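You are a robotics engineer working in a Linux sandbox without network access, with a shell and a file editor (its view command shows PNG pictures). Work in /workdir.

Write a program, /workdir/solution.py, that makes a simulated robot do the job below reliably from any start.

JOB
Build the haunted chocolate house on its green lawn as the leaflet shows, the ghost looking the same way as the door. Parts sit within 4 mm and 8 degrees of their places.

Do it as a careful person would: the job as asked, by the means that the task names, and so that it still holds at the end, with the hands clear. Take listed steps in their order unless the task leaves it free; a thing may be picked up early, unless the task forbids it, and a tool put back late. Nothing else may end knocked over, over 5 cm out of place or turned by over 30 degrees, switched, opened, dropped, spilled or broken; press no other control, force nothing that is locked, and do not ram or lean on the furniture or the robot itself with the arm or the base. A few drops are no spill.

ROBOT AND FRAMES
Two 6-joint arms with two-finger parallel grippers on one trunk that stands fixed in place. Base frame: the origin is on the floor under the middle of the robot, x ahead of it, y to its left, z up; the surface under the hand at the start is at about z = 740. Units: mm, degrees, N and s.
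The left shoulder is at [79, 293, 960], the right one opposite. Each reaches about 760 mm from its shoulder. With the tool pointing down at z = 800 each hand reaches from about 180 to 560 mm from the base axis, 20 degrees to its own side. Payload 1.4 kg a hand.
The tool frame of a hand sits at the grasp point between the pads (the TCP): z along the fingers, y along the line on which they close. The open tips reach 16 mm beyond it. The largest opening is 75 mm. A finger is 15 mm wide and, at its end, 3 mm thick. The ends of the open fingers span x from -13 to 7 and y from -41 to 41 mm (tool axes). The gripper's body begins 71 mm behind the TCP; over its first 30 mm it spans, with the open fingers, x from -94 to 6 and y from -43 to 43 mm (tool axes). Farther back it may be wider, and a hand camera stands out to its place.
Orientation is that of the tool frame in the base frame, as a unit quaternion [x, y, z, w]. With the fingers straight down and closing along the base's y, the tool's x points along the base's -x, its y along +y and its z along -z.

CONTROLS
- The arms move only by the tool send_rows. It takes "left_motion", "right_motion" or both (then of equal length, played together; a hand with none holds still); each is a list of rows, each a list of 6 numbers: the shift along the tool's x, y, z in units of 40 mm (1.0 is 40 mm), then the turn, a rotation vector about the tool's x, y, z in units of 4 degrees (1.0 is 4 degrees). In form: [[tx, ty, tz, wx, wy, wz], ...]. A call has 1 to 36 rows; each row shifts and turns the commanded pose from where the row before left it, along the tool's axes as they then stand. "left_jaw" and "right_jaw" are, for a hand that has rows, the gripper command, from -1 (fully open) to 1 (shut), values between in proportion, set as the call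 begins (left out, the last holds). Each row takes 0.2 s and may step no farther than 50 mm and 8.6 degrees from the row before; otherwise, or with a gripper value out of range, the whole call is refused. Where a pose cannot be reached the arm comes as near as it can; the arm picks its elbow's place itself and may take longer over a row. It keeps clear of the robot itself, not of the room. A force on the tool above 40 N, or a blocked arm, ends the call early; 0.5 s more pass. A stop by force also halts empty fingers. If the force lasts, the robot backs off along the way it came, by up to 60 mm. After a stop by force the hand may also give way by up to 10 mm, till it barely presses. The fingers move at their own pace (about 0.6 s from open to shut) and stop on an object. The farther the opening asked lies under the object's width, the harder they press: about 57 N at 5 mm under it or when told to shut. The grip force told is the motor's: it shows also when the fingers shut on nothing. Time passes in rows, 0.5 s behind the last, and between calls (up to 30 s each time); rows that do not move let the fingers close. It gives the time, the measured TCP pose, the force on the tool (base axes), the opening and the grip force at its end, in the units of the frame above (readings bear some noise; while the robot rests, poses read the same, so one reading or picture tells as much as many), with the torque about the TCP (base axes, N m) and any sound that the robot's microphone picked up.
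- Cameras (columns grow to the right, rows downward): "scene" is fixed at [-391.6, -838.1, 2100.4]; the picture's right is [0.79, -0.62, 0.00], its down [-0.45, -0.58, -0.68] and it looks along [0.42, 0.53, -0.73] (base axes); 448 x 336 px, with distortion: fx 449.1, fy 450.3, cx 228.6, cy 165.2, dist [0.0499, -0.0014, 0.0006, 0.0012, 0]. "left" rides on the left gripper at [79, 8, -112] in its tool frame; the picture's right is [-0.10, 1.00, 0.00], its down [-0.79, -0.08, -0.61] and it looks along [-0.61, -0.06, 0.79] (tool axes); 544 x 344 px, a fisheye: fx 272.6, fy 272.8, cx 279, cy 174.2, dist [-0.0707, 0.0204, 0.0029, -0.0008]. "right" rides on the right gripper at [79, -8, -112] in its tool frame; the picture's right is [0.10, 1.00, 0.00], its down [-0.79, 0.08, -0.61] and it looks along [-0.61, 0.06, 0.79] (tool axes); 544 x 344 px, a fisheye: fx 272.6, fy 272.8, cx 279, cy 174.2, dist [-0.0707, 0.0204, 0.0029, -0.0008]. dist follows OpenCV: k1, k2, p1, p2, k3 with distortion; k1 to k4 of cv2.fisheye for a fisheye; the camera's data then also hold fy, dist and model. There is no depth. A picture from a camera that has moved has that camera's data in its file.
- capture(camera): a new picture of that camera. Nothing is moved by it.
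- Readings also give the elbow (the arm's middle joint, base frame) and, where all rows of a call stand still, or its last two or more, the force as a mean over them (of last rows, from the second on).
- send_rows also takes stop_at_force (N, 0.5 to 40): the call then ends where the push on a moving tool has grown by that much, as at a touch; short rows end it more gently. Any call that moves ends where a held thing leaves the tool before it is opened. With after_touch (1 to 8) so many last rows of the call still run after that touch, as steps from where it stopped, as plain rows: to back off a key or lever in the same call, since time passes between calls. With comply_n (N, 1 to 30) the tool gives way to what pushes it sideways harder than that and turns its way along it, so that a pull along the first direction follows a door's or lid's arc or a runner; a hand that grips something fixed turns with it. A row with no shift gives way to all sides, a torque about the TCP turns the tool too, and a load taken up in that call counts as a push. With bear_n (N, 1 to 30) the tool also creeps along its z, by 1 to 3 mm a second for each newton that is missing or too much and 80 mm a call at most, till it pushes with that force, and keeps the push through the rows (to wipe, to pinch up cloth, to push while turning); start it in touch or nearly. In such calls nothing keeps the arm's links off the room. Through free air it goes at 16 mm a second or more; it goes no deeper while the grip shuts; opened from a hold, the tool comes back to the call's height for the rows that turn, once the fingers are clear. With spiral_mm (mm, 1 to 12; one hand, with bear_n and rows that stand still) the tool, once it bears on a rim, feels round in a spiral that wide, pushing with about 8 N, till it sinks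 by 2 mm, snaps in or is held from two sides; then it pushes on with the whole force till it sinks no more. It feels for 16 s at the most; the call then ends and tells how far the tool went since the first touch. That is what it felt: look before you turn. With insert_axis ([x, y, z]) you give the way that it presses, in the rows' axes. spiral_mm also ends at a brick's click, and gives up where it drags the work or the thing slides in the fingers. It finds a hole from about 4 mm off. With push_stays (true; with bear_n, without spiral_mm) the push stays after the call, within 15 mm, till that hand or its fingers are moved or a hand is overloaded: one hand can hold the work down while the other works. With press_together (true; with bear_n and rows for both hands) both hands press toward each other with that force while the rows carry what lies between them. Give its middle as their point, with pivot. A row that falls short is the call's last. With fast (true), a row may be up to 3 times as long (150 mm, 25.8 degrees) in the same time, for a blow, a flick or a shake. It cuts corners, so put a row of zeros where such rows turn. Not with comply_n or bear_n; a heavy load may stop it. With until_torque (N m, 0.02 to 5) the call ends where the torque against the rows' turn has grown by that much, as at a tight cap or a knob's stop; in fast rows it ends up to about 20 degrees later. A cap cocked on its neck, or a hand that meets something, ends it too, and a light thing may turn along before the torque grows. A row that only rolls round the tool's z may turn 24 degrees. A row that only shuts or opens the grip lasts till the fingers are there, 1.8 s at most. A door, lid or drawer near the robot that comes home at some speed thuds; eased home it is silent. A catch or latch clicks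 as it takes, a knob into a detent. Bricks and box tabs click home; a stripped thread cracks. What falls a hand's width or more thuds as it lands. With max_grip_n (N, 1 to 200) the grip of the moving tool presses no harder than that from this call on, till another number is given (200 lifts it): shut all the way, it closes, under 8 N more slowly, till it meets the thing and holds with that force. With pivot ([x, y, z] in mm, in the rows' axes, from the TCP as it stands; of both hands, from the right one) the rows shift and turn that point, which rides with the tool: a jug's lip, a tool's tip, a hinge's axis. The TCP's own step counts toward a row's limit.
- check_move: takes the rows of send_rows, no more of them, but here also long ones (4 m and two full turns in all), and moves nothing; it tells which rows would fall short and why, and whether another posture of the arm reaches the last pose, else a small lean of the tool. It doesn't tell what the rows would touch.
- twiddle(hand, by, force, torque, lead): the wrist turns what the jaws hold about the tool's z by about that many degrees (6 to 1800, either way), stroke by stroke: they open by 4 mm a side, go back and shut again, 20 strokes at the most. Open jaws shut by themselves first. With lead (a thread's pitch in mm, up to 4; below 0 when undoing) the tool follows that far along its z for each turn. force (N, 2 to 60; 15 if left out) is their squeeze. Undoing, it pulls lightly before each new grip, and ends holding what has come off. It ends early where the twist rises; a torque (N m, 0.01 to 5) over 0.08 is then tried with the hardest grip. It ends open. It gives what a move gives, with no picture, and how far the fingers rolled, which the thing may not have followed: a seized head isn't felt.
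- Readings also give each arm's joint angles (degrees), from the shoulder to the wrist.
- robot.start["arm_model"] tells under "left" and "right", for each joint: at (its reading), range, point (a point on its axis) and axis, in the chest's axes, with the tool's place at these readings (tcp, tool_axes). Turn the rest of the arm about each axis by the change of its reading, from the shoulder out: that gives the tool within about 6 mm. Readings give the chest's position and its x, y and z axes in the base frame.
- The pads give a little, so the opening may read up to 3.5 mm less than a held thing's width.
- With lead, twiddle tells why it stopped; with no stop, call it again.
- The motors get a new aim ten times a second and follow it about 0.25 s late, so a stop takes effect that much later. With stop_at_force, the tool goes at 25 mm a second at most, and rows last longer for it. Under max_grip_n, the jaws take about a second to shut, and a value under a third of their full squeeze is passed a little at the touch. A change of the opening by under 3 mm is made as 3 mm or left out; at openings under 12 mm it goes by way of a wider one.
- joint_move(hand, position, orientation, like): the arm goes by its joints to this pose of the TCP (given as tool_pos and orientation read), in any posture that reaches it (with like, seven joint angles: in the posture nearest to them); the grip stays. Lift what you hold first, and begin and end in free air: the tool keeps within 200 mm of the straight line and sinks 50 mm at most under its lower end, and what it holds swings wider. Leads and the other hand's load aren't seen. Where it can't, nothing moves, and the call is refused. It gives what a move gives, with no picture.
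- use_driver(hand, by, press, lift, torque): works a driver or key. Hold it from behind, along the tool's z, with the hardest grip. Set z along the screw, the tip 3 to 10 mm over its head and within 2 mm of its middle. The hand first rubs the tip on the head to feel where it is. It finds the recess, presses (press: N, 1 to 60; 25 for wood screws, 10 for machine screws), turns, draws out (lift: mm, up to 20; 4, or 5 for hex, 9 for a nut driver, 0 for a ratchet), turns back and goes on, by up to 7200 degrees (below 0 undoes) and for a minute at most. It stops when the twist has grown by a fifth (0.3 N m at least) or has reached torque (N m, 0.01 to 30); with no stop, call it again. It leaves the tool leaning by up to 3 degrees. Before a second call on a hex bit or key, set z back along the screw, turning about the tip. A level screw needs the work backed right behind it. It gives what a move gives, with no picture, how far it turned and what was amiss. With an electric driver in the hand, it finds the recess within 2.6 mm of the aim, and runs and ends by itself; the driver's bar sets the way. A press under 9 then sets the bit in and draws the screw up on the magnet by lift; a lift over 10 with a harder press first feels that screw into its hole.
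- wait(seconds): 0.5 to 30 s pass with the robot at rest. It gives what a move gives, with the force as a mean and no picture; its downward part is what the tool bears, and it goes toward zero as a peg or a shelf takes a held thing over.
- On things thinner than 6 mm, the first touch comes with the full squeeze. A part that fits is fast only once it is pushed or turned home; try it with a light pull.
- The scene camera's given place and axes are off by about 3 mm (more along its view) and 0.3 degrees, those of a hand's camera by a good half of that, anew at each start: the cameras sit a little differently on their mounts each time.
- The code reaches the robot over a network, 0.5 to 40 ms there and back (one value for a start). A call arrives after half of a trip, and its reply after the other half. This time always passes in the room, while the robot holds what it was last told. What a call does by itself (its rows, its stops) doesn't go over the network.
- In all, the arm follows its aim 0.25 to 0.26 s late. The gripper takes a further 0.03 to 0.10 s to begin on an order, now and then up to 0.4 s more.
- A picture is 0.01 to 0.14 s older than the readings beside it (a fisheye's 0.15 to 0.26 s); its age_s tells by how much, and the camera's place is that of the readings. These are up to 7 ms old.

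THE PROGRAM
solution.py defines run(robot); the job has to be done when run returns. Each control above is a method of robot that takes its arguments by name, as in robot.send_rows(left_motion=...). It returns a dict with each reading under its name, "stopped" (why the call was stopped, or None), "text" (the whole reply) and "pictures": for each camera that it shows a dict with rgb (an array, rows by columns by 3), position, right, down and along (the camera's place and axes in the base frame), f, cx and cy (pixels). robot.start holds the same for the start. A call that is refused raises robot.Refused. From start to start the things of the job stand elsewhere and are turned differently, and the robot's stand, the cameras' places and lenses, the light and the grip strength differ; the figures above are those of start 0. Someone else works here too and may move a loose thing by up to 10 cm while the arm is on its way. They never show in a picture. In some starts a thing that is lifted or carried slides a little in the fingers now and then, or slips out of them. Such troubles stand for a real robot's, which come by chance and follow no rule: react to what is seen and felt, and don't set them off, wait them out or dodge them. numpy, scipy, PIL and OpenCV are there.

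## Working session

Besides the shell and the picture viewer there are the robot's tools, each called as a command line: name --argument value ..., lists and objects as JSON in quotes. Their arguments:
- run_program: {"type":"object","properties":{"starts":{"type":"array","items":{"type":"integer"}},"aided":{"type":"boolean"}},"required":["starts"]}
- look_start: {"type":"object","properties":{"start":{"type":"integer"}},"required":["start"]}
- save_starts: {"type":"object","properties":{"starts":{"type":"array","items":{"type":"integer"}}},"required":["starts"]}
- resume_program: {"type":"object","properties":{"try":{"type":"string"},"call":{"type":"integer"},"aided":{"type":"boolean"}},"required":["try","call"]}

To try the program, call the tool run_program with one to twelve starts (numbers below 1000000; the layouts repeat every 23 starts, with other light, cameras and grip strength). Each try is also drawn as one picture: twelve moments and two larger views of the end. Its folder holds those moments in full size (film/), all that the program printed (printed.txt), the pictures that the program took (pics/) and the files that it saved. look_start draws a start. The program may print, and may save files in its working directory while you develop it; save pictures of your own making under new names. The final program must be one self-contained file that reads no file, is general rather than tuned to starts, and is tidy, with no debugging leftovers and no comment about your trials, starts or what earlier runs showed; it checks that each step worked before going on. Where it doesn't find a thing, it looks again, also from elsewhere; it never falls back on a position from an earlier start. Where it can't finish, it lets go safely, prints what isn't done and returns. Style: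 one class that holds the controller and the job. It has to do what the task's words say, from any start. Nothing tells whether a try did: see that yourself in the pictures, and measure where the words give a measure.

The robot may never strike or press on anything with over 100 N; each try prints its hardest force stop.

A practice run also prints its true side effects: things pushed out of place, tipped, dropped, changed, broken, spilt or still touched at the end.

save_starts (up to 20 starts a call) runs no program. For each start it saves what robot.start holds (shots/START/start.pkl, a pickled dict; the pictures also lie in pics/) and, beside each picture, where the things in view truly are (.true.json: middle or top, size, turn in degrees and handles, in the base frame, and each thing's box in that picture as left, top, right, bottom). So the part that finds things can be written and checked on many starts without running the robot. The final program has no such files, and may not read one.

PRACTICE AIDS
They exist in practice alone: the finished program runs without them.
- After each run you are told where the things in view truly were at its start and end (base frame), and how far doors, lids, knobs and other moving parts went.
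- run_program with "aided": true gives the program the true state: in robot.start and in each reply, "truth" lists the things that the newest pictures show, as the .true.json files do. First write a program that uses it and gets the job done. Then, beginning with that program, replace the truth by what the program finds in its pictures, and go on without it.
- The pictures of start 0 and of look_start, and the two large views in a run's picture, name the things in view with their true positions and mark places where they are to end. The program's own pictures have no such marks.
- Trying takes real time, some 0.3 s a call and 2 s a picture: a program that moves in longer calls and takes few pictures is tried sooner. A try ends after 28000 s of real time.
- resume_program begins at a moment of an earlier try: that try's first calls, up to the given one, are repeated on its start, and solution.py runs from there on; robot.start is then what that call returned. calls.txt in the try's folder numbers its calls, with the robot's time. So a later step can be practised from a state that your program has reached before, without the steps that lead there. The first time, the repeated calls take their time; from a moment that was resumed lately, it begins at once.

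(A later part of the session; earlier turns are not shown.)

```bash
cd /workdir && cat src/p4.py
```

```text
    # ------------------------------------------------------------ looking about

    def viewpoints(self, arm, spot, distance):
        """Postures that show a spot in the open part of an arm's picture, each with its cost, heading and lean."""
        headings, leans = (grid.ravel() for grid in np.meshgrid(np.arange(0, 360, 15.0), np.arange(-30, 46, 7.5)))
        sight = apply(arm.mount, distance * unit(np.array([0, -0.27, 1])))[0]
        joints = self.joints_for(arm, shift(*spot) @ turn(Z, headings) @ turn(Y, -leans) @ DOWN @ shift(*-sight))
        room = joint_room(joints)
        costs = 10 / room.clip(1) + length(joints - arm.joints) / 200
        return tuple(values[room > 4] for values in (joints, costs, headings, leans))

    def look_at(self, spot, distance, heading=None, lean=0.0):
        """Takes a picture of a spot, if possible looking towards this heading. Returns None if no hand gets there."""
        options = []
        for arm in self.arms.values():
            joints, costs, headings, leans = self.viewpoints(arm, spot, distance)
            costs += np.abs(leans - lean) / 20 + 0.6 * arm.parked + 9 * bool(arm.held)
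            if heading is not None:
                costs += np.abs((headings - heading + 180) % 360 - 180) / 30
            options += zip(costs, itertools.repeat(arm), joints)
        obstacles = self.obstacles()
        for _, arm, joints in sorted(options, key=lambda option: option[0]):
            if self.clearance(arm, joints[None], OPEN, obstacles, self.load(arm.held, arm.held and arm.held.pose))[0] > 26:
                self.travel(arm, joints, None if arm.held else OPEN)
                return self.look(arm)
        return None

    def watch(self, arm, goal):
        """Has the free arm watch from the side while this one brings its thing to a goal."""
        watcher, thing = self.arms[OTHER[arm.hand]], arm.held
        tool, spot = goal @ np.linalg.inv(thing.pose), apply(goal, thing.shape.middle)[0]
        screens = self.obstacles() + self.body(arm, self.joints_for(arm, tool))
        joints, costs, _, leans = map(np.concatenate, zip(*(self.viewpoints(watcher, spot, distance)
                                                            for distance in (220, 280, 350, 440))))
        eyes = (self.tool_at(watcher, joints) @ watcher.mount)[:, :3, 3]
        marks = apply(goal, thing.shape.corners[(thing.shape.corners @ BEARINGS.T).argmax(0)])
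        sights = marks + (eyes[:, None] - marks) * np.linspace(0.03, 0.75, 25)[:, None, None, None]
        worth = (distances(screens, sights) > 0).all(0).mean(1) * (0.25 + np.abs(unit(eyes - spot) @ tool[:3, 1]))
        costs += np.abs(leans - 25) / 40 - 4 * np.log(worth / length(eyes - spot) + 1e-6)
        obstacles = screens + self.body(arm, arm.joints) + [(thing.shape, self.place(thing))]
        clear = (posture for posture in joints[np.argsort(costs)]
                 if self.clearance(watcher, posture[None], OPEN, obstacles)[0] > 45)
        for posture in itertools.islice(clear, 4):
            if self.route(watcher, self.posture(watcher), posture, required=False) is not None:
                self.travel(watcher, posture, OPEN, alone=False)
                self.watcher = watcher
                self.loosen(thing, self.slack(thing))
                return

    def survey(self):
        """Looks over the whole table, from other sides too while a thing is missing."""
        views = [self.make_view(arm, self.reply['pictures'][arm.hand]) for arm in self.arms.values()]
        for view in views:
            self.calibrate(view)
        wanted = [self.lawn, self.block, *(thing for thing in self.things if thing.kind in LOOSE)]
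        for swing in (0, 50, -50):
            for x, y, heading in SURVEY:
                views.append(self.look_at((x, y, TABLE), 350, heading + swing, 15 * (x > 500)))
            views = [view for view in views if view]
            for thing in wanted:
                if thing.pose is None:
                    self.seek(thing, views)
            if all(thing.pose is not None for thing in wanted):
                break
        memory = self.remember()
        self.seek(self.leaflet, views)
        pose = self.leaflet.pose
        self.restore(memory)
        self.leaflet.pose = pose
        self.find_edge(views)

    def find(self, thing):
        """Finds a thing that is not where it was: first near its last place, then all over the table."""
        spots = [(*self.place(thing)[:2, 3], heading) for heading in (None, 60, -60)] if self.known(thing) else []
        views = []
        for x, y, heading in spots + [(x, y, heading + swing) for swing in (25, -25) for x, y, heading in SURVEY]:
            view = self.look_at((x, y, TABLE), 400 if thing is self.lawn else 330, heading)
            if view:
                views = views[-2:] + [view]
                shown = thing.parent is None and self.known(thing) and not thing.missed
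                if shown and self.try_fit(view, thing, 0.65) >= 0.65 or self.seek(thing, views):
                    return
        raise RuntimeError(f'the {thing.kind} is not to be seen')

    def inspect(self, parts, view=None):
        """Measures how parts stand on the lawn, from other sides too till each has shown well."""
        for heading in (None, 50, -50, 0):
            if not view:
                spot = np.mean([apply(self.place(part), part.shape.middle)[0] for part in parts], 0)
                view = self.look_at(spot, 300, heading, 20)
            for part in parts if view and not self.lawn.missed else ():
                self.track(view, part)
                if part.shown >= 20 and part.support >= 0.55:
                    parts = [other for other in parts if other is not part]
            if not parts:
                return
            view = None

    def find_face(self, ghost):
        """Looks at the ghost from several sides till its face has shown well."""
        for swing in (0, 0, 120, -120, 60, -60, 180):
            if ghost.face.max() > 1.5:
                return
            pose = self.place(ghost)
            front = pose @ turn(Z, FACINGS[ghost.face.argmax()] if ghost.face.max() > 0.2 else swing)
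            self.look_at(pose[:3, 3] + [0, 0, 35], 190, np.degrees(np.arctan2(front[1, 1], front[0, 1])), 22)
            if ghost.missed:
                raise RuntimeError('the ghost is not where it was')

    # ------------------------------------------------------------ handling

    def root(self, thing):
        return thing if thing.parent is None else self.root(thing.parent)

    def nudged(self, thing):
        """Allows for a small shift of whatever a thing stands in."""
        if thing is not None:
            self.loosen(self.root(thing), spread(1, 1, 0, 0, 0, 0.5))

    def take(self, plan):
        """Goes to a thing step by step, making sure that it is still there, and grips it."""
        arm, thing, grasp, way = plan.arm, plan.thing, plan.grasp, plan.start.empty
        root, planned = self.root(thing), self.place(thing) @ grasp.pose

        def aim(share):
            tool = self.place(thing) @ grasp.pose
            change = as_step(between(planned, tool))
            if root.missed or length(change[:3]) > 16 or length(change[3:]) > 8:
                raise RuntimeError(f'the {root.kind} is not where it was')
            return shift(*(share * way)) @ tool

        def failure(words):
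            self.loosen(root, self.slack(root))
            for other in thing.grasps:
                other.failures += 0.7 * (other.point == grasp.point) + 0.3 * (other is grasp)
            return RuntimeError(f'the fingers {words} the {thing.kind}')

        self.travel(arm, self.joints_for(arm, aim(1)), plan.start.gap)
        self.look(arm)
        above = apply(self.place(thing), thing.shape.corners)[:, 2].max() + 23 - planned[2, 3]
        room = (plan.start.gap - grasp.width) / 2
        self.lead(arm, lambda: aim(min(above / way[2], 0.8)), (4, room / 4, 4))
        lag = self.slide(arm, aim(0), 0.3, pressing=True)
        if length(lag[:3]) > 5:
            raise failure('met')
        self.look(arm)
        if length(between(aim(0), self.place(arm.tool))[:3, 3]) > 6:
            raise failure('are not at')
        self.play(arm, [self.posture(arm)], 0.0, pressing=True, max_grip_n=DRAG_GRIP if thing.kind in TRAYS else GRIP)
        self.nudged(thing.parent)
        if not -4.5 < arm.gap - grasp.width < 4:
            self.play(arm, [self.posture(arm)], plan.start.gap, pressing=True)
            raise failure('missed')
        self.hand_over(thing, arm.tool)
        arm.held, arm.grasp = thing, grasp
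        loose = np.array([1, 0, 1, 0, 1, thing.kind in ROUND])
        thing.pose = as_pose(as_step(thing.pose @ grasp.pose) * loose) @ np.linalg.inv(grasp.pose)
        axes = adjoint(np.linalg.inv(thing.pose))
        self.renew(thing, axes * loose @ np.linalg.inv(axes), axes @ spread(0.6, 0.4, 0.6, 0.6, 0.7, 0.6) @ axes.T)

    @staticmethod
    def present_grasp(arm):
        return Record(pose=np.linalg.inv(arm.held.pose), width=arm.grasp.width, spare=arm.grasp.spare)

    def check_hold(self, arm):
        """Makes sure that the thing is still between the fingers."""
        thing = arm.held
        if arm.gap < arm.grasp.width - 5.5:
            self.hand_over(thing, None)
            arm.held, thing.missed = None, True
            raise RuntimeError(f'the {thing.kind} slipped out')

    def look_holding(self, arm):
        """Looks at the held thing and its surroundings, first from the side if the other arm watches."""
        thing = arm.held
        self.check_hold(arm)
        self.loosen(thing, self.slack(thing) / (30 if self.watcher else 400))
        watched = bool(self.watcher and self.look(self.watcher)) and thing.shown >= 20 and thing.support > 0.5
        self.look(arm, trusting=watched and not self.lawn.missed)

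    def carry(self, arm, base, seats):
        """Brings the held thing over the best of its seats on a base (None: the table). Returns that seat."""
        thing = arm.held
        self.leave(arm)
        self.check_hold(arm)
        grasp = self.present_grasp(arm)
        berths = [(self.berth(arm, thing, self.place(base) @ seat, grasp), seat) for seat in seats]
        berth, seat = min((pair for pair in berths if pair[0]), key=lambda pair: pair[0].cost, default=(None, None))
        if not berth:
            return None
        self.travel(arm, self.joints_for(arm, shift(*berth.loaded) @ shift(z=RISE) @ self.place(base) @ seat @ grasp.pose))
        if base:
            self.watch(arm, self.place(base) @ seat)
        self.look_holding(arm)
        return seat

    def site(self, base, seat):
        """The pose of a seat in the room, as long as its base shows where it should."""
        if base and self.root(base).missed:
            raise RuntimeError('the lawn is not where it was')
        return self.place(base) @ seat

    def insert(self, arm, base, seat):
        """Dips one end of the tab or peg into its hole, leads it to the hole's side, rights it and lets it down."""
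        thing = arm.held
        half, depth = FOOT[thing.kind]
        lean = np.degrees(np.arcsin(min(DIP / (2 * half), 0.2)))

        def ends(end, steps):
            """Poses of the foot's low end for steps: along and across the hole, height over its rim, lean."""
            return np.array([self.site(base, seat) @ end @ shift(along, across, depth + height) @ turn(Y, tilt)
                             for along, across, height, tilt in steps])

        def postures(end, steps):
            return self.joints_for(arm, ends(end, steps) @ np.linalg.inv(thing.pose @ end))

        def ease(end):
            joints = postures(end, [(-2, 0, 3, lean), (2, 0, -4, lean)])
            if not joint_room(joints).min() > 0:
                return -FAR
            return min(self.clearance(arm, joints, arm.gap, self.obstacles()).min(), 10) + min(joint_room(joints).min(), 10)

        def press(steps, home=()):
            """Goes through steps of the low end, then of the whole part from its seat. Returns the part's pose from there."""
            poses = [self.site(base, seat) @ as_pose(step) @ np.linalg.inv(thing.pose) for step in home]
            rows = [*(postures(end, steps) if steps else ()), *(self.joints_for(arm, pose) for pose in poses)]
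            self.play(arm, rows + rows[-1:], pressing=True)
            self.loosen(arm.tool, spread(*JOLT / 2))
            self.nudged(base)
            self.look_holding(arm)
            return between(self.site(base, seat), self.place(thing))

        closing = np.degrees(np.arctan2(-thing.pose[1, 0], thing.pose[1, 1])) if thing.kind in ROUND else 0
        end, aside = max((turn(Z, closing + extra) @ shift(half) for extra in (0, 180)), key=ease), 0.0
        down = np.array([0, 0, -1, 0, 0, 0])
        for _ in range(5):
            self.lead(arm, lambda: ends(end, [(-2.5, aside, 4, lean)])[0], (1.5, 0.8, 1.8), end)
            pose = press([(-2.5, aside + wag, height, lean) for wag, height in DIP_STEPS])
            _, across, height = between(end, pose @ end)[:3, 3] - [0, 0, depth]
            if height < -2:
                pose = press([(along, aside, -4, lean) for along in (-1, 0.5, 2, 3)]
                             + [(3, aside, -4, tilt) for tilt in np.linspace(lean, 0, 5)[1:]]
                             + [(2, aside, -6, 0), (1, aside, -8, 0)], [0 * down, 3 * down])
                for push in (4, 7, 10):
                    if 0.8 < pose[2, 3] < depth - 3 * (push > 4):
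                        pose = press([], WIGGLE + push * down)
                if pose[2, 3] < 2.5:
                    return
            else:
                aside = np.clip(aside - 0.5 * across, -1.5, 1.5)
            self.relax(arm)
            self.slide(arm, shift(z=np.clip(depth + 8 - pose[2, 3], 8, 18)) @ self.place(arm.tool), 0.15)
            self.nudged(base)
            self.look_holding(arm)
        raise RuntimeError(f'the {thing.kind} did not go in')

    def set_down(self, arm, base, seat):
        """Lowers the held thing onto the table or, the roof, onto the gables."""
        for height, tolerance in ((RISE, 4), (4, 0.8 if base else 4)):
            self.lead(arm, lambda: shift(z=height) @ self.site(base, seat), (max(tolerance, 1.5), tolerance, 2.5))
        self.slide(arm, shift(z=-1.5) @ self.site(base, seat) @ np.linalg.inv(arm.held.pose), 0.1, pressing=True)

    def let_go(self, arm, base=None, seat=None):
        thing = arm.held
        gap, _ = self.opening(arm, thing, self.place(thing), self.present_grasp(arm))
        self.relax(arm)
        self.play(arm, [self.posture(arm)], gap, pressing=True)
        self.hand_over(thing, base)
        arm.held = None
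        if thing.kind in FOOT and base:
            turned = as_step(between(seat, thing.pose))[5] * (thing.kind in ROUND)
            self.reset(thing, base, seat @ turn(Z, turned), spread(0.4, 0.4, 0.8, 2, 0.7, 0.5))
        elif base:
            self.loosen(thing, spread(1, 1, 1.5, 1, 1, 1))
        else:
            heading = np.degrees(np.arctan2(thing.pose[1, 0], thing.pose[0, 0]))
            self.suppose(thing, shift(*thing.pose[:2, 3], TABLE) @ turn(Z, heading), np.eye(4), 3.0)
        self.leave(arm)
        if base:
            self.inspect([thing], self.watcher and self.look(self.watcher))
        else:
            self.look(arm)

    # ------------------------------------------------------------ the job

    @staticmethod
    def alike(thing, pose):
        """All poses in which a thing looks as it does in this one."""
        step = {'door gable': 360, 'ghost': 360}.get(thing.kind, 15 if thing.kind in ROUND else 180)
        return pose @ turn(Z, np.arange(0, 360, step))

    def seats(self, thing, spot):
        """All poses on its base in which a thing stands right."""
        facing = FACINGS[thing.face.argmax()] if thing.kind == 'ghost' else 0
        return self.alike(thing, shift(*spot[:3]) @ turn(Z, spot[3] - facing))

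    def seated(self, thing, base, spot):
        if thing.parent is not base:
            return False
        for seat in self.seats(thing, spot):
            miss = between(seat, thing.pose)
            turned = as_step(miss)[3:] * [1, 1, thing.kind not in ROUND or thing.kind == 'ghost']
            if length(apply(miss, thing.shape.middle) - thing.shape.middle)[0] < 3 and length(turned) < 5:
                return True
        return False

    def stands(self, thing):
        """Poses on the table with free room for a thing and the fingers."""
        headings = range(0, {'ghost': 360, 'door gable': 360}.get(thing.kind, 1 if thing.kind in ROUND else 180), 30)
        poses = np.array([shift(x, y, TABLE) @ turn(Z, heading)
                          for x in range(240, 601, 40) for y in range(-400, 481, 40) for heading in headings])
        return poses[self.table_room(thing, poses, (1, 0.7, 0.35)) > 30]

    def hand_on(self, thing, goals):
        """Sets a thing down on the table where a hand can take it on to one of its goals."""
        stands, costs = self.stands(thing), [grasp.cost for grasp in thing.grasps]
        resting = self.strain(thing, stands)
        ranks = sum((resting + self.strain(thing, [pose], extra)).min(1)
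                    for pose, extra in ((self.place(thing), costs), (goals[0], self.grasp_costs(thing, goals[0]))))
        for stand in stands[np.argsort(ranks)[:12]]:
            plan = self.plan(thing, [stand], goals, 6) and self.plan(thing, [self.place(thing)], self.alike(thing, stand))
            if plan:
                self.take(plan)
                return self.put(plan.arm, None, self.alike(thing, stand))
        raise RuntimeError(f'no hand can bring the {thing.kind} to its place')

    def put(self, arm, base, seats):
        """Puts the held thing on one of these seats; on the table if the hand can't bring it there."""
        seat = self.carry(arm, base, seats)
        if seat is None:
            base, stands = None, self.stands(arm.held)
            rooms = joint_room(self.joints_for(arm, stands @ np.linalg.inv(arm.held.pose)))
            seat = self.carry(arm, None, stands[np.argsort(-rooms)[:20]])
        if seat is None:
            raise RuntimeError(f'there is no place for the {arm.held.kind}')
        (self.insert if base and arm.held.kind in FOOT else self.set_down)(arm, base, seat)
        self.let_go(arm, base, seat)

    def drag(self, tray, path):
        """Slides a tray along as much of a path as one hand can, by the web between two holes. Returns whether it did."""
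        for count in sorted({int(np.ceil(share * len(path))) for share in (1, 0.8, 0.6, 0.45, 0.3)} - {1}, reverse=True):
            plan = self.plan(tray, path[:count - 1], path[count - 1:count], 5)
            if plan:
                arm = plan.arm
                self.take(plan)
                tools = path[:count] @ np.linalg.inv(tray.pose)
                tools[:, 2, 3] = self.place(arm.tool)[2, 3]
                postures = np.vstack([self.posture(arm), self.joints_for(arm, tools[1:])])
                try:
                    self.play(arm, self.paced(arm, postures, 0.3), pressing=True)
                finally:
                    self.let_go(arm)
                return True
        return False

    def shift_lawn(self):
        """Drags the lawn if the steps left are much easier elsewhere. Returns whether it did."""
        blocks = np.array([shift(-pull) @ self.block.pose for pull in (0, 50, 100)])

        def cost_at(lawns):
            apart = [distances([(self.block.shape, block)], apply(lawns, rim(self.lawn.shape) + [0, 0, 9])).min(1) for block in blocks]
            return (self.effort(lawns, blocks) + [0, DRAG_COST, DRAG_COST + 0.5] + HOPELESS * (np.transpose(apart) < [0, 12, 12])).min(1)

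        return self.drag(self.lawn, self.drag_path(self.lawn, cost_at))

    def draw_block_near(self):
        """Drags the block to where the gables are within reach. Returns whether it did."""
        if self.block_home is None:
            self.block_home = self.block.pose
        return self.drag(self.block, self.drag_path(self.block, lambda blocks: self.effort([self.lawn.pose], blocks)[0]))

    def put_block_back(self):
        """Drags the block back if it stands far from where it stood. Returns whether it did."""
        def away(poses):
            return length(apply(poses, rim(self.block.shape)) - apply(self.block_home, rim(self.block.shape))).mean(-1)

        return (self.block_home is not None and away(self.block.pose) > 30
                and self.drag(self.block, self.drag_path(self.block, lambda blocks: away(blocks) / 4)))

    def advance(self, thing, base, spot):
        """Does the next move that brings a thing nearer to its place."""
        arm = next((arm for arm in self.arms.values() if arm.held is thing), None)
        for root in (self.lawn, self.block if arm is None and thing.parent is self.block else self.lawn, thing):
            if root.parent is None and (root.pose is None or root.missed):
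                self.find(root)
        if arm is None:
            if len(self.family(self.lawn)) == 1 and self.shift_lawn():
                return
            if 'gable' not in thing.kind and self.put_block_back():
                return
            if thing.kind == 'ghost':
                self.find_face(thing)
            goals = self.place(base) @ self.seats(thing, spot)
            plan = self.plan(thing, [self.place(thing)], goals)
            if not plan:
                if thing.parent is self.block and (self.draw_block_near() or self.shift_lawn()):
                    return
                return self.hand_on(thing, goals)
            self.take(plan)
            arm = plan.arm
        self.put(arm, base, self.seats(thing, spot))

    def steps_left(self):
        return [step for step in self.steps if not self.seated(*step)]

    def build(self):
        self.survey()
        while self.steps_left():
            thing, base, spot = self.steps_left()[0]
            thing.attempts += 1
            if thing.attempts > ATTEMPTS:
                print('Not done:', ', '.join(part.kind for part, _, _ in self.steps_left()))
                break
            try:
                self.advance(thing, base, spot)
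            except RuntimeError as trouble:
                print(trouble)
        for arm in self.arms.values():
            self.park(arm)


def run(robot):
    Builder(robot).build()
```

```bash
cd /workdir && cat src/dev.py; cat pt.py; cat ptall.sh build.sh ev.sh res.sh lk.py
```

```text
# ================================================================ development add-on
import pickle, time, traceback, os
np.set_printoptions(precision=1, suppress=True, linewidth=200)


_print = print
def print(*a, **k):
    if LOG: 
        with open('log.txt', 'a') as f: _print(*a, file=f)
    else: _print(*a, **k)
LOG = False


class Proxy:
    def __init__(s, robot, n=0):
        s.r, s.start, s.Refused, s.n, s.log, s.truth = robot, robot.start, robot.Refused, n, [], None

    def __getattr__(s, name):
        def call(**k):
            reply = getattr(s.r, name)(**k)
            s.n += 1
            s.truth = reply.get('truth', s.truth)
            s.log.append((s.n, name, k, {a: b for a, b in reply.items() if a != 'pictures'}))
            return reply
        return call


def draw(view, scale=2):
    im = cv2.resize((255 * (view.rgb[:, :, ::-1] / 255.) ** .75).astype(np.uint8), None, fx=scale, fy=scale, interpolation=cv2.INTER_CUBIC)
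    for line, m, q, left in getattr(view, 'fits', []):
        for u, n, mm, qq, l in zip(line.pixels, line.normals, m, q, left):
            p = ((u + (mm - l) * n + .5) * scale - .5)
            c = (0, 255, 0) if qq > .12 and abs(l) < 1 else (0, 255, 255) if qq > .12 else (0, 0, 255)
            cv2.circle(im, (int(round(p[0] * 4)), int(round(p[1] * 4))), 4, c, -1, cv2.LINE_AA, 2)
    return im


class Dev(Builder):
    def say(s, *a):
        print('[%d %.1f]' % (s.robot.n, s.reply['t']), *a, flush=True)

    def checkpoint(s, tag):
        state = {k: v for k, v in vars(s).items() if k not in ('robot', 'reply')}
        state['reply'] = {k: v for k, v in s.reply.items() if k != 'pictures'}
        shapes = [t.shape for t in s.things]
        for t in s.things: t.shape = None
        pickle.dump(state, open('ck%03d_%s.pkl' % (s.robot.n, tag), 'wb'))
        for t, shape in zip(s.things, shapes): t.shape = shape

    def resume(s, path):
        vars(s).update(pickle.load(open(path, 'rb')))
        for t in s.things: t.shape = MODELS[t.kind]
        s.robot.n = int(os.path.basename(path)[2:5])

    def survey(s):
        if not s.robot.n:
            super().survey()
            s.say('EDGE %.0f' % s.edge)
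            s.checkpoint('survey')

    def play(s, arm, postures, gap=None, pressing=False, **options):
        try:
            lag = super().play(arm, postures, gap, pressing, **options)
        except RuntimeError:
            s.say('STOP', s.reply.get('text', '')[:400])
            raise
        h = arm.hand
        s.say('  play', h[0], len(postures), 'gap %.1f' % arm.gap, 'lag', s.read_tool(h)[:3, :3] @ lag[:3], lag[3:], 'F', s.reply[h + '_contact_force'],
              [l for l in s.reply['text'].split('\n') if 'sound' in l.lower() or 'short' in l.lower() or 'heard' in l.lower()] or '')
        return lag

    def make_view(s, arm, picture):
        if s.robot.n: s.checkpoint('look')
        return super().make_view(arm, picture)

    def look(s, arm, trusting=False):
        t = time.time()
        view = super().look(arm, trusting)
        cv2.imwrite('ov%03d.jpg' % s.robot.n, draw(view))
        s.say('  look', arm.hand[0], ' '.join('%s%s:%.0f/%d' % ('!' * bool(th.missed), th.kind[:4], 100 * th.support, th.shown) for th in s.things if th.shown and th.kind not in ('leaflet', 'fingertips')), '%.1fs' % (time.time() - t))
        for hand in s.arms.values():
            th = hand.held
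            if th:
                ok = getattr(s, 'aim', None) and s.known(s.aim[0])
                s.say('    in hand', as_step(th.pose @ hand.grasp.pose), *(['to seat', as_step(between(s.place(s.aim[0]) @ s.aim[1], s.place(th)))] if ok else []))
        return view

    def seek(s, thing, views):
        t = time.time()
        found = super().seek(thing, views)
        s.say('seek', thing.kind, '%.2f' % thing.trust, found and as_step(thing.pose), '%.1fs' % (time.time() - t))
        return found

    def take(s, plan):
        g = plan.grasp.pose
        s.aim = None
        s.say('TAKE', plan.thing.kind, plan.arm.hand, 'lean %.0f' % (np.degrees(np.arccos(-g[2, 2])) * np.sign(g[2, 0])), g[:3, 3], 'w', plan.grasp.width, 'gap', plan.start.gap, 'cost %.1f' % plan.cost)
        return super().take(plan)

    def advance(s, thing, base, spot):
        if len(s.steps) - len(s.steps_left()) >= getattr(s, 'until', 99): raise SystemError('enough')
        s.checkpoint('advance')
        super().advance(thing, base, spot)
        if thing.parent is base:
            seat = min(s.seats(thing, spot), key=lambda seat: length(as_step(between(seat, thing.pose))[3:]))
            s.say('PLACED', thing.kind, as_step(between(seat, thing.pose)), s.seated(thing, base, spot))
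            s.tell_truth(thing)

    def tell_truth(s, thing):
        T = s.robot.truth or []
        for lawn in [t for t in T if 'lawn' in t['name']]:
            pose = shift(*lawn['centre'][:2], TABLE) @ turn(Z, lawn['yaw'])
            for t in T:
                if thing.kind in t['name']:
                    p = apply(np.linalg.inv(pose), np.array(t['centre'], float))[0]
                    if abs(p[0]) < 150 and abs(p[1]) < 110:
                        s.say('   truth', t['name'], p, '%.1f' % ((t['yaw'] - lawn['yaw'] + 180) % 360 - 180), t['foot_top_z'])

    def drag(s, tray, path):
        if len(path) > 1:
            s.checkpoint('drag')
            s.say('DRAG', tray.kind, as_step(path[0])[[0, 1, 5]], '->', as_step(path[-1])[[0, 1, 5]], len(path))
        done = super().drag(tray, path)
        if len(path) > 1: s.say('DRAGGED', done, as_step(tray.pose), tray.missed)
        return done

    def watch(s, arm, goal):
        s.checkpoint('watch')
        t = time.time()
        super().watch(arm, goal)
        if s.watcher:
            d = s.place(s.watcher.camera)[:3, 3] - apply(goal, arm.held.shape.middle)[0]
            s.say('  watch from %.0f side %.2f up %.2f' % (length(d), abs(unit(d) @ (goal @ np.linalg.inv(arm.held.pose))[:3, 1]), unit(d)[2]), '%.1fs' % (time.time() - t))
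        else: s.say('NO WATCHER')

    def inspect(s, parts, view=None):
        super().inspect(parts, view)
        s.say('  inspected', ' '.join('%s%s:%.0f/%d' % ('!' * bool(th.missed), th.kind[:4], 100 * th.support, th.shown) for th in parts))

    def calibrate(s, view):
        super().calibrate(view)
        s.say('camera', view.arm.hand, (view.arm.camera.pose @ np.linalg.inv(view.arm.mount))[:3, 3], '%.2f' % s.tips.support)

    def insert(s, arm, base, seat):
        s.aim = base, seat
        s.checkpoint('insert')
        s.say('INSERT', arm.held.kind)
        return super().insert(arm, base, seat)

    def set_down(s, arm, base, seat):
        s.aim = base, seat
        s.checkpoint('setdown')
        s.say('SET DOWN', arm.held.kind)
        return super().set_down(arm, base, seat)


def main(b):
    b.build()


def run(robot):
    global LOG
    LOG = True
    proxy = Proxy(robot)
    if len(robot.start.get('pictures') or {}) < 2:
        proxy.start = pickle.load(open('/workdir/shots/19/start.pkl', 'rb'))
    b = Dev(proxy)
    b.reply = robot.start
    t = time.time()
    try:
        main(b)
    except SystemError:
        pass
    except Exception:
        print(traceback.format_exc())
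    _print('real %.0f s, cpu %.0f s, sim %.0f s, left %d' % (time.time() - t, time.process_time(), b.reply['t'], len(b.steps_left())))
    pickle.dump(b.robot.log, open('calls.pkl', 'wb'))
# planning-only test with a kinematic fake robot and true poses
import pickle,sys,time
for f in ('p1','p2','p3','p4'):
    src=(src if f!='p1' else '')+open(f'src/{f}.py').read()
open('/tmp/sol_pt.py','w').write(src); exec(compile(src,'/tmp/sol_pt.py','exec'))
from truth import truth
np.set_printoptions(precision=1,suppress=True,linewidth=200)
NAMES={'chocolate lawn':'lawn','slotted block':'block','purple roof':'roof','round tower':'tower','purple spire':'spire','chocolate ghost':'ghost','chocolate pumpkin':'pumpkin','leaflet':'leaflet'}
def tpose(t): return shift(t['centre'][0],t['centre'][1],t['foot_top_z'][0])@turn(Z,t['yaw'])
class Fake:
    Refused=ValueError
    def __init__(s,st):
        s.start=pickle.load(open(f'shots/{st}/start.pkl','rb'));s.d=dict(s.start);s.t=0;s.calls=0;s.d['stopped']=None;s.d['text']=''
        s.T={}
        for h in SIDE:
            s.T[h]=shift(*s.d[h+'_tool_pos']);s.T[h][:3,:3]=Rotation.from_quat(s.d[h+'_orientation']).as_matrix()
    def send_rows(s,**k):
        s.calls+=1
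        for h in SIDE:
            if h+'_motion' not in k: continue
            for r in k[h+'_motion']:
                r=np.array(r)*ROW
                assert length(r[:3])<50 and length(r[3:])<8.6,r
                s.T[h]=s.T[h]@as_pose(r);s.t+=.2
                q=arm_joints(h,s.T[h])
                if not joint_room(q)>-2: print('   BAD',h,q)
            s.t+=.5
            s.d[h+'_tool_pos']=s.T[h][:3,3];s.d[h+'_orientation']=Rotation.from_matrix(s.T[h][:3,:3]).as_quat()
            if h+'_jaw' in k: s.d[h+'_finger_gap']=s.width-.5 if k[h+'_jaw']>.99 else (1-k[h+'_jaw'])*37.5
        return dict(s.d)
class B(Builder):
    pics=0
    def look(s,arm):
        s.pics+=1
        return 1
    def make_view(s,*a): return 1
    def calibrate(s,*a): pass
    def seek(s,th,views):
        T=[t for t in s.T if NAMES.get(t['name'])==th.kind]
        if T: s.reset(th,None,tpose(T[0]),spread(1,1,1,1,1,1))
        elif th.kind=='block': s.reset(th,None,shift(505,455,740)@turn(Z,-100),spread(1,1,1,1,1,1))
        elif th.kind=='leaflet': s.reset(th,None,shift(*s.lawn.pose[:3,3]+[285,-35,0])@turn(Z,-92),spread(1,1,1,1,1,1))
        th.face[90]=5
        return True
    def suppose(s,th,*a):
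        f=th.face;super().suppose(th,*a);th.face=f
    def take(s,plan):
        s.robot.width=plan.grasp.width;g=plan.grasp.pose
        lean=np.degrees(np.arccos(-g[2,2]))*np.sign(g[2,0])
        s.o.append('%s:%s%+.0f%s/%.0f c%.1f'%(plan.thing.kind[:4],plan.arm.hand[0],lean,'E' if plan.grasp.width==72 else '',plan.start.gap-plan.grasp.width,plan.cost))
        super().take(plan)
    def drag(s,tray,path):
        if len(path)>1:
            d=(path[-1]-path[0])[:2,3];s.o.append('DRAG %s%s'%(tray.kind,np.r_[d,as_step(between(path[0],path[-1]))[5]].round()))
        done=super().drag(tray,path)
        if len(path)>1 and not done: s.o.append('FAILED')
        return done
if __name__=='__main__':
  for st in map(int,sys.argv[1:]):
    r=Fake(st);b=B(r);b.T=truth(st);b.o=[];t0=time.time()
    import os
    if os.environ.get('NOISE'):
        rng=np.random.default_rng(st+int(os.environ['NOISE']))
        for a in b.arms.values(): a.offsets=rng.normal(0,2,6);a.base.pose=as_pose(rng.normal(0,1,6)*[7,5,5,.3,.3,.3])
    b.build()
    print(st,'sim %.0f s, %d calls, %d pics, cpu %.0f'%(r.t,r.calls,b.pics,time.time()-t0),' '.join(o for o in b.o if not (o[4]==':' and float(o.split('c')[-1])<5.2 and o[:4] not in ('tomb','roof'))),'takes',sum(o[4]==':' for o in b.o),flush=True)
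#!/bin/bash
export OMP_NUM_THREADS=1 OPENBLAS_NUM_THREADS=1
mkdir -p /tmp/pt; echo $@ | tr ' ' '\n' | xargs -P 2 -I{} sh -c 'timeout 250 python3 pt.py {} > /tmp/pt/{}.txt 2>&1 || echo {} TIMEOUT/ERR >> /tmp/pt/{}.txt'
for s in $@; do uniq -c /tmp/pt/$s.txt | tail -12 | cut -c6-; done
#!/bin/bash
# ./build.sh [dev]
cd /workdir; cat src/p1.py src/p2.py src/p3.py src/p4.py > solution.py
if [ -n "$1" ]; then cat src/dev.py >> solution.py; fi
if [ -n "$2" ]; then cat $2 >> solution.py; fi
#!/bin/bash
# events only
for r in "$@"; do echo "== $r"; grep -v -E '  play |  look |in hand|to seat|\] seek|   truth|\] camera|INSERT|SET DOWN' runs/$r/log.txt | sed -E 's/ +/ /g; s/\[ /[/g; s/ w [0-9.]+ gap [0-9.]+//; s/\.[0-9]\]/]/' | uniq -c | sed -E 's/^ +1 //' | cut -c1-120; done
#!/bin/bash
# ./res.sh RUN CKNAME [python statement run after resuming]
cd /workdir; ls runs/$1/$2* | head -3
f=$(ls /workdir/runs/$1/$2* | head -1)
printf 'def main(b):\n    b.resume("%s")\n    %s\n    b.build()\n' "$f" "${3:-pass}" > /tmp/xres.py
./build.sh dev /tmp/xres.py && python3 -c "import ast;ast.parse(open('solution.py').read())"
# offline replay of one look: python3 lk.py RUN N [x0 y0 x1 y1 scale]
import pickle,sys,json,glob
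src=''.join(open(f'src/{f}.py').read() for f in ('p1','p2','p3','p4','dev'))
open('/tmp/sol_lk.py','w').write(src); exec(compile(src,'/tmp/sol_lk.py','exec'))
from PIL import Image
def picture(run,n):
    log=pickle.load(open(f'runs/{run}/calls.pkl','rb'))
    caps=[c for c in log if c[1]=='capture']
    k=[c[0] for c in caps].index(n); cam=caps[k][2]['camera']
    files=sorted(f for f in glob.glob(f'runs/{run}/pics/*.png'))
    files=files[len(files)-len(caps):]
    d=json.load(open(files[k][:-4]+'.json')); d['rgb']=np.array(Image.open(files[k]).convert('RGB'))
    last=[c for c in log if c[0]<n and c[1]!='capture']
    return cam,d,(last[-1][3] if last else None),caps[k][3]
class R:
    Refused=ValueError
    def __init__(s,run,n):
        s.cam,s.pic,s.last,s.cap=picture(run,n)
        s.start=pickle.load(open('shots/19/start.pkl','rb'))
    def capture(s,camera): return dict(s.cap,pictures={camera:s.pic})
def load(run,n):
    r=R(run,n);b=Dev(Proxy(r));b.resume(f'runs/{run}/ck{n-1:03d}_look.pkl');b.reply=r.last or b.reply;b.checkpoint=lambda t:None
    return b,b.arms[r.cam]
if __name__=='__main__':
    run,n=sys.argv[1],int(sys.argv[2]);b,arm=load(run,n)
    os.chdir('/tmp');view=b.look(arm)
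    a=[int(v) for v in sys.argv[3:]] or [0,0,544,344,2]
    k=a[4];im=draw(view,k)[a[1]*k:a[3]*k,a[0]*k:a[2]*k]
    if len(sys.argv)>3:
        view.fits=[];im=np.hstack([im,draw(view,k)[a[1]*k:a[3]*k,a[0]*k:a[2]*k]])
    cv2.imwrite('/tmp/lk.png',im)
```

```bash
cd /workdir && cp -r src old/src_c7 && python3 - <<'E'
s=open('pt.py').read()
s=s.replace("""    def look(s,arm):
        s.pics+=1
        return 1
""","""    def look(s,arm,trusting=False):
        if not s.resting: s.robot.t+=.5;s.resting=True
        s.pics+=1
        return 1
    def track(s,view,th): th.shown,th.support=50,.9
    def try_fit(s,*a): return .9
    def find_edge(s,views): s.edge=EDGE[s.st]+4
    def watch(s,arm,goal):
        super().watch(arm,goal)
        if s.watcher:
            d = s.place(s.watcher.camera)[:3, 3] - apply(goal, arm.held.shape.middle)[0]
            s.w.append('%s%.0f/%.1f'%(arm.held.kind[:2],length(d),abs(unit(d) @ (goal @ np.linalg.inv(arm.held.pose))[:3, 1])))
        else: s.w.append(arm.held.kind[:2]+'NONE')
""")
s=s.replace("class Fake:","EDGE=[180,280,180,280,180,280,230,280,230,180,180,330,280,330,280,180,280,280,230,230,180,330,180]\nclass Fake:")
s=s.replace("shift(*s.lawn.pose[:3,3]+[285,-35,0])","shift(EDGE[s.st]+590,s.lawn.pose[1,3]-35,740)")
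s=s.replace("b.o=[];","b.o=[];b.w=[];b.st=st;")
s=s.replace("sum(o[4]==':' for o in b.o),flush=True)","sum(o[4]==':' for o in b.o),'|',*b.w,flush=True)")
open('pt.py','w').write(s)
s=open('lk.py').read()
s=s.replace("ck{n-1:03d}_look.pkl');","ck{n:03d}_look.pkl');b.robot.n=n-1;")
open('lk.py','w').write(s)
E
time ./ptall.sh 0 1 2 3 4 5
```

```text
 1 0 sim 388 s, 157 calls, 95 pics, cpu 10 roof:l-56/24 c6.1 tomb:l-40/24 c5.7 tomb:l+8/24 c3.9 pump:r-40/24 c5.6 takes 11 | siNONE siNONE moNONE doNONE roNONE toNONE spNONE toNONE toNONE puNONE ghNONE
 1 1 sim 469 s, 190 calls, 111 pics, cpu 13 DRAG lawn[-80.   0. -80.] DRAG block[-120.    0.    0.] DRAG block[80.  0. -0.] DRAG block[40.  0. -0.] roof:r-32/24 c4.4 tomb:l-40/24 c5.6 tomb:l+8/24 c4.0 pump:r+8/24 c6.8 takes 15 | siNONE siNONE moNONE doNONE roNONE toNONE spNONE toNONE toNONE puNONE ghNONE
 1 2 sim 408 s, 170 calls, 103 pics, cpu 9 DRAG block[-60.   0.   0.] DRAG block[60.  0.  0.] roof:l-48/24 c6.4 tomb:l+16/24 c4.0 tomb:l+0/24 c4.3 takes 13 | siNONE siNONE moNONE doNONE roNONE toNONE spNONE toNONE toNONE puNONE ghNONE
 1 3 sim 407 s, 157 calls, 95 pics, cpu 11 roof:r-56/24 c6.4 spir:l-40/24 c5.2 tomb:l-40/24 c5.5 tomb:l+8/24 c3.9 takes 11 | siNONE siNONE moNONE doNONE roNONE toNONE spNONE toNONE toNONE puNONE ghNONE
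 1 4 sim 430 s, 164 calls, 99 pics, cpu 13 DRAG lawn[-40.   0.  60.] roof:r-16/24 c3.7 tomb:l+16/24 c3.9 tomb:l+0/24 c4.4 pump:l+0/24 c5.8 ghos:l+32/6 c8.2 takes 12 | siNONE siNONE moNONE doNONE roNONE toNONE spNONE toNONE toNONE puNONE ghNONE
 1 5 sim 424 s, 165 calls, 99 pics, cpu 9 DRAG lawn[-120.    0.   -0.] moon:l-40/24 c5.3 roof:r-48/24 c5.5 tomb:l+16/24 c4.3 tomb:l+0/24 c4.4 pump:l+0/24 c5.8 ghos:r-40/24 c6.1 takes 12 | siNONE siNONE moNONE doNONE roNONE toNONE spNONE toNONE toNONE puNONE ghNONE
real	0m35.935s
user	1m8.559s
sys	0m1.227s
```

```bash
cd /workdir && python3 - <<'E'
from ed import F
F('p4').sub("obstacles)[0] > 45)","obstacles)[0] > 27)")
E
time ./ptall.sh 0 1 2 3 4 5 6 7 8 9 10 11 12 13 14 15 16 17 18 19 20 21 22
```

```text
 1 0 sim 451 s, 165 calls, 138 pics, cpu 8 roof:r-40/24 c6.0 tomb:l-40/24 c5.4 tomb:l+8/24 c3.9 pump:r-40/24 c5.3 takes 11 | si280/0.9 si280/0.9 mo350/0.3 do350/0.5 ro280/0.9 to440/0.6 sp350/0.9 to440/0.7 to440/0.4 pu440/0.5 gh440/0.7
 1 1 sim 539 s, 199 calls, 154 pics, cpu 11 DRAG lawn[-80.   0. -80.] DRAG block[-120.    0.    0.] DRAG block[80.  0.  0.] DRAG block[40.  0.  0.] roof:r-32/24 c4.4 tomb:l-40/24 c5.3 tomb:l+8/24 c4.0 pump:r+8/24 c6.5 takes 15 | si280/0.9 si280/0.9 mo280/0.8 do440/0.8 ro350/0.7 to440/0.6 sp350/0.9 to440/0.7 to350/0.7 pu440/0.3 gh440/0.7
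 1 2 sim 496 s, 181 calls, 146 pics, cpu 9 DRAG block[-60.   0.   0.] DRAG block[60.  0.  0.] roof:l-48/24 c6.4 tomb:l+16/24 c4.0 tomb:l+0/24 c4.3 takes 13 | si440/0.8 si440/0.8 mo350/0.8 do350/0.9 ro280/0.9 to350/0.9 sp350/0.8 to440/0.7 to350/0.3 pu440/0.3 gh350/0.2
 1 3 sim 474 s, 166 calls, 138 pics, cpu 9 roof:r-56/24 c6.1 tomb:l-40/24 c5.5 tomb:l+8/24 c3.9 takes 11 | si280/0.9 si280/0.8 mo280/0.8 do440/0.8 ro440/0.7 to440/0.7 sp350/0.9 to440/0.9 to440/0.5 pu350/0.8 gh440/0.3
 1 4 sim 506 s, 173 calls, 142 pics, cpu 11 DRAG lawn[-40.   0.  60.] roof:r-16/24 c3.4 tomb:l+16/24 c3.9 tomb:l+0/24 c4.4 pump:l+0/24 c5.8 ghos:l+32/6 c8.3 takes 12 | si350/0.7 si350/0.7 mo350/0.9 do350/0.8 ro280/0.9 to350/0.8 sp350/0.5 to350/0.7 to350/0.5 pu440/0.3 gh350/0.5
 1 5 sim 490 s, 173 calls, 142 pics, cpu 8 DRAG lawn[-120.    0.   -0.] moon:l-40/24 c5.3 roof:r-48/24 c5.2 tomb:l+16/24 c4.3 tomb:l+0/24 c4.4 pump:l+0/24 c5.8 ghos:r-40/24 c5.8 takes 12 | si440/0.8 si350/0.6 mo280/0.9 do440/0.6 ro280/0.9 to440/0.9 sp280/0.9 to440/0.8 to350/0.3 pu440/0.4 gh440/0.7
 1 6 sim 485 s, 174 calls, 142 pics, cpu 9 DRAG lawn[-80.   0. -60.] roof:r-48/24 c5.6 tomb:l+16/24 c4.1 tomb:l-8/24 c4.5 takes 12 | si350/0.7 si350/0.7 mo350/0.9 do280/0.8 ro280/0.9 to350/0.7 sp350/0.9 to440/0.9 to440/0.9 pu350/0.7 gh440/0.4
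 1 7 sim 516 s, 186 calls, 149 pics, cpu 11 DRAG lawn[-80. -40.   0.] roof:r-48/24 c5.2 tomb:l+16/24 c4.0 tomb:l+0/24 c4.5 takes 13 | si350/0.7 si440/0.9 mo350/0.9 do350/0.7 ro280/0.8 to440/0.7 sp350/0.9 to440/0.8 to440/0.1 pu350/0.5 gh440/0.4
 1 8 sim 527 s, 190 calls, 150 pics, cpu 9 DRAG lawn[-80.   0. -60.] DRAG block[-80. -20.   0.] DRAG block[80. 20.  0.] roof:l-32/24 c3.9 tomb:l+32/24 c6.1 tomb:l+8/24 c3.9 takes 14 | si280/0.9 si280/0.8 mo350/0.7 do350/0.7 ro280/0.9 to350/0.9 sp280/0.9 to350/0.7 to440/0.8 pu350/0.9 gh440/0.1
 1 9 sim 473 s, 165 calls, 138 pics, cpu 9 roof:r-40/24 c4.8 tomb:l+32/24 c6.1 tomb:l+8/24 c4.0 takes 11 | si280/0.9 si280/0.9 mo350/0.8 do350/0.8 ro350/0.9 to440/0.6 sp280/0.9 to350/0.7 to440/0.6 pu440/0.7 gh440/0.2
 1 10 sim 477 s, 173 calls, 142 pics, cpu 10 DRAG lawn[-40. -40. -20.] roof:r-16/24 c3.4 tomb:l+16/24 c4.6 tomb:l-8/24 c4.6 pump:r+0/24 c5.8 takes 12 | si350/0.7 si350/0.8 mo350/0.9 do350/0.5 ro350/0.8 to350/0.7 sp350/0.9 to440/0.7 to350/0.9 pu440/0.2 gh440/0.7
 1 11 sim 555 s, 199 calls, 154 pics, cpu 12 DRAG lawn[-80. -40. 160.] DRAG lawn[-40.   0.  40.] DRAG block[-100.   20.   80.] bloc:l+8/5 c14.8 DRAG block[ 80. -20. -80.] bloc:l+8/5 c14.8 roof:r-56/24 c6.0 tomb:l-40/24 c5.3 tomb:l+8/24 c4.1 takes 15 | si280/0.9 si280/0.9 mo350/0.8 do350/0.8 ro350/0.9 to350/0.9 sp440/0.9 to440/0.9 to350/0.8 pu440/0.7 gh350/0.3
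 1 12 sim 491 s, 174 calls, 142 pics, cpu 8 DRAG lawn[40.  0. 80.] roof:l-40/24 c5.9 tomb:l+16/24 c4.1 tomb:l+0/24 c4.7 takes 12 | si440/0.9 si440/0.7 mo350/0.9 do350/0.7 ro280/0.9 to350/0.8 sp280/0.9 to440/0.3 to440/0.1 pu440/0.6 gh440/0.3
 1 13 sim 501 s, 174 calls, 142 pics, cpu 8 DRAG lawn[-80. -40.   0.] moon:l-56/24 c6.7 roof:l-56/24 c6.4 tomb:l-40/24 c5.4 tomb:l+0/24 c4.8 takes 12 | si350/0.7 si350/0.7 mo350/0.9 do350/0.6 ro280/0.9 to350/0.8 sp280/0.9 to440/0.7 to440/0.5 pu350/0.4 gh350/0.6
 1 14 sim 521 s, 190 calls, 150 pics, cpu 10 DRAG lawn[-40.  40.  80.] DRAG block[-40.   0. -20.] DRAG block[40.  0. 20.] roof:r-48/24 c5.4 tomb:l+16/24 c4.1 tomb:l+0/24 c4.5 pump:l-40/24 c5.3 takes 14 | si350/0.8 si350/0.6 mo350/0.9 do350/0.9 ro280/0.8 to350/0.6 sp350/0.9 to440/0.8 to440/0.4 pu440/0.7 gh440/0.4
 1 15 sim 472 s, 165 calls, 138 pics, cpu 8 roof:l-40/24 c4.6 tomb:l+16/24 c3.9 tomb:l+0/24 c4.5 takes 11 | si440/0.9 si440/0.9 mo350/0.9 do440/0.5 ro280/0.6 to440/0.7 sp280/0.9 to440/0.9 to350/0.1 pu350/0.5 gh440/0.7
 1 16 sim 558 s, 211 calls, 161 pics, cpu 13 DRAG lawn[-40.  40.  60.] DRAG block[-120.   20.   -0.] DRAG block[ 80. -20.   0.] DRAG block[40.  0. -0.] roof:r-40/24 c6.7 tomb:l-40/24 c5.3 tomb:l+8/24 c3.9 pump:r+0/24 c6.0 ghos:r-56/24 c6.8 takes 16 | si280/0.9 si280/0.9 mo280/0.5 do350/0.7 ro440/0.9 to440/0.6 sp350/0.9 to440/0.9 to440/0.4 pu440/0.4 gh440/0.7
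11 no hand can bring the roof to its place
 1 Not done: roof, tower, spire, tombstone, tombstone, pumpkin, ghost
 1 17 sim 250 s, 92 calls, 68 pics, cpu 67 DRAG lawn[-40. -40. 100.] DRAG block[-40.   0.  10.] moon:l+40/24 c5.4 DRAG block[ 40.   0. -10.] takes 7 | si280/0.8 si350/0.8 mo280/0.8 do350/0.8
 1 18 sim 463 s, 165 calls, 138 pics, cpu 7 moon:l-40/24 c5.6 roof:r-32/24 c4.4 tomb:l+16/24 c4.0 tomb:l+0/24 c4.5 takes 11 | si440/0.8 si440/0.8 mo440/0.9 do350/0.6 ro350/0.8 to350/0.7 sp280/0.9 to440/0.8 to350/0.1 pu440/0.7 gh440/0.2
 1 19 sim 453 s, 165 calls, 138 pics, cpu 8 roof:r-32/24 c4.2 tomb:l-40/24 c5.7 tomb:l-24/24 c4.6 takes 11 | si280/0.9 si280/0.9 mo350/0.8 do350/0.8 ro350/0.9 to350/0.7 sp280/0.9 to440/0.9 to440/0.6 pu440/0.6 gh350/0.1
 1 20 sim 475 s, 173 calls, 142 pics, cpu 9 DRAG lawn[-40.   0. -20.] roof:r-24/24 c3.6 tomb:l+16/24 c3.9 tomb:l+0/24 c4.3 pump:l+0/24 c5.9 takes 12 | si350/0.7 si350/0.7 mo280/0.9 do350/0.9 ro280/0.9 to440/0.9 sp350/0.9 to350/0.8 to350/0.5 pu440/0.2 gh440/0.5
 1 21 sim 527 s, 190 calls, 150 pics, cpu 8 DRAG lawn[-40.   0.  -0.] DRAG block[-60.  40.  70.] DRAG block[ 60. -40. -70.] roof:r-56/24 c6.2 towe:r-72/24 c11.8 tomb:l+16/24 c4.2 tomb:l+0/24 c4.4 pump:r-48/24 c5.8 ghos:l-24/24 c5.6 takes 14 | si440/0.7 si440/0.7 mo280/0.8 do350/0.9 ro350/0.8 to350/0.8 sp350/0.9 to440/0.9 to350/0.3 pu440/0.9 gh440/0.3
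 1 22 sim 483 s, 173 calls, 142 pics, cpu 10 DRAG lawn[-80.  40.  40.] roof:r-24/24 c3.5 tomb:l+16/24 c3.9 tomb:l+0/24 c4.6 pump:l+0/24 c5.7 takes 12 | si350/0.7 si280/0.8 mo350/0.9 do350/0.9 ro350/0.8 to350/0.8 sp280/0.9 to440/0.5 to350/0.5 pu440/0.6 gh440/0.6
real	2m30.195s
user	4m43.765s
sys	0m4.210s
```

```bash
cd /workdir && cat > a.py <<'E'
import sys
sys.argv=['x']
from pt import *
r=Fake(17);b=B(r);b.T=truth(17);b.o=[];b.w=[];b.st=17
class Stop(Exception): pass
def ho(th,goals):
    print('lawn',as_step(b.lawn.pose),'roof',as_step(b.place(th)),'goal',as_step(goals[0]))
    for t in b.things:
        if t.parent is None and t.pose is not None: print(t.kind,as_step(t.pose))
    print('stands',len(b.stands(th)))
    for name,p in (('here',b.place(th)),('goal',goals[0])):
      for arm in b.arms.values():
        for g in th.grasps:
            jr=joint_room(b.joints_for(arm,p@g.pose))
            if jr>3:
                be=b.berth(arm,th,p,g)
                print(name,arm.hand[0],g.point,'%.0f'%as_step(g.pose@DOWN)[5],'lean %.0f'%(np.degrees(np.arccos(-g.pose[2,2])) * np.sign(g.pose[2,0])),'%.0f'%jr,be and '%.1f'%be.cost,end=' | ')
    raise Stop
b.hand_on=ho
try: b.build()
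except Stop: pass
E
python3 a.py | cut -c1-3000
```

```text
lawn [523.  66. 740.   0.   0. -85.] roof [ 728. -306.  740.   -0.   -0. -101.] goal [542.7  92.8 805.3   0.    0.  -85. ]
lawn [523.  66. 740.   0.   0. -85.]
block [489. 310. 740.   0.   0. -86.]
leaflet [870.  71. 740.  -0.  -0. -92.]
roof [ 728. -306.  740.   -0.   -0. -101.]
tower [ 476. -163.  740.   -0.   -0. -144.]
spire [352.   8. 740.   0.   0. 167.]
ghost [ 393. -191.  740.    0.    0.  -54.]
pumpkin [407. -64. 740.   0.   0. -73.]
stands 121
here r (0, 0, 81) 77 lean -72 53 None | here r (0, 0, 81) 80 lean -64 45 None | here r (0, 0, 81) 82 lean -56 33 None | here r (0, 0, 81) 84 lean -48 12 None | here r (0, 0, 86) 113 lean -72 39 None | here r (0, 0, 86) 118 lean -64 29 None | here r (0, 0, 86) 122 lean -56 11 None | goal l (0, 0, 81) 77 lean -72 52 1.5 | goal l (0, 0, 81) 80 lean -64 56 1.5 | goal l (0, 0, 81) 82 lean -56 59 1.5 | goal l (0, 0, 81) 84 lean -48 64 1.5 | goal l (0, 0, 81) 86 lean -40 59 1.5 | goal l (0, 0, 81) 87 lean -32 46 1.5 | goal l (0, 0, 81) 89 lean -24 30 1.6 | goal l (0, 0, 87) 0 lean -72 20 1.9 | goal l (0, 0, 87) 0 lean -64 28 1.8 | goal l (0, 0, 87) 0 lean -56 35 1.8 | goal l (0, 0, 87) 0 lean -48 39 1.9 | goal l (0, 0, 87) 0 lean -40 29 2.1 | goal l (0, 0, 87) 0 lean -32 19 2.5 | goal l (0, 0, 87) 0 lean -24 5 None | goal l (0, 0, 87) 180 lean 8 5 None | goal l (0, 0, 87) 178 lean 16 8 3.1 | goal l (0, 0, 87) 176 lean 24 10 3.0 | goal l (0, 0, 87) 173 lean 32 10 3.1 | goal l (0, 0, 87) 169 lean 40 11 2.7 | goal l (0, 0, 87) 164 lean 48 11 2.7 | goal l (0, 0, 87) 159 lean 56 9 2.6 | goal l (0, 0, 87) 153 lean 64 6 3.3 | goal l (0, 0, 86) 39 lean -72 47 1.7 | goal l (0, 0, 86) 40 lean -64 60 1.7 | goal l (0, 0, 86) 41 lean -56 69 1.7 | goal l (0, 0, 86) 42 lean -48 73 1.6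 | goal l (0, 0, 86) 43 lean -40 62 1.7 | goal l (0, 0, 86) 44 lean -32 49 1.7 | goal l (0, 0, 86) 44 lean -24 32 1.8 | goal l (0, 0, 86) 113 lean -72 16 2.0 | goal l (0, 0, 86) 118 lean -64 19 2.0 | goal l (0, 0, 86) 122 lean -56 16 2.1 | goal l (0, 0, 86) 125 lean -48 12 2.5 | goal l (0, 0, 86) 128 lean -40 7 3.1 | goal l (0, 0, 86) -44 lean 24 7 3.2 | goal l (0, 0, 86) -44 lean 32 12 2.5 | goal l (0, 0, 86) -43 lean 40 15 2.2 | goal l (0, 0, 86) -42 lean 48 18 2.3 | goal l (0, 0, 86) -41 lean 56 19 2.6 | goal l (0, 0, 86) -40 lean 64 20 2.7 | goal l (0, 0, 86) -39 lean 72 16 None | goal r (0, 0, 81) 77 lean -72 48 1.5 | goal r (0, 0, 81) 80 lean -64 50 1.5 | goal r (0, 0, 81) 82 lean -56 38 1.6 | goal r (0, 0, 81) 84 lean -48 21 1.7 | goal r (0, 0, 87) 146 lean -72 26 1.8 | goal r (0, 0, 87) 153 lean -64 14 2.1 | goal r (0, 0, 86) 113 lean -72 59 1.6 | goal r (0, 0, 86) 118 lean -64 61 1.7 | goal r (0, 0, 86) 122 lean -56 50 1.7 | goal r (0, 0, 86) 125 lean -48 36 1.8 | goal r (0, 0, 86) 128 lean -40 12 2.4 | 
```

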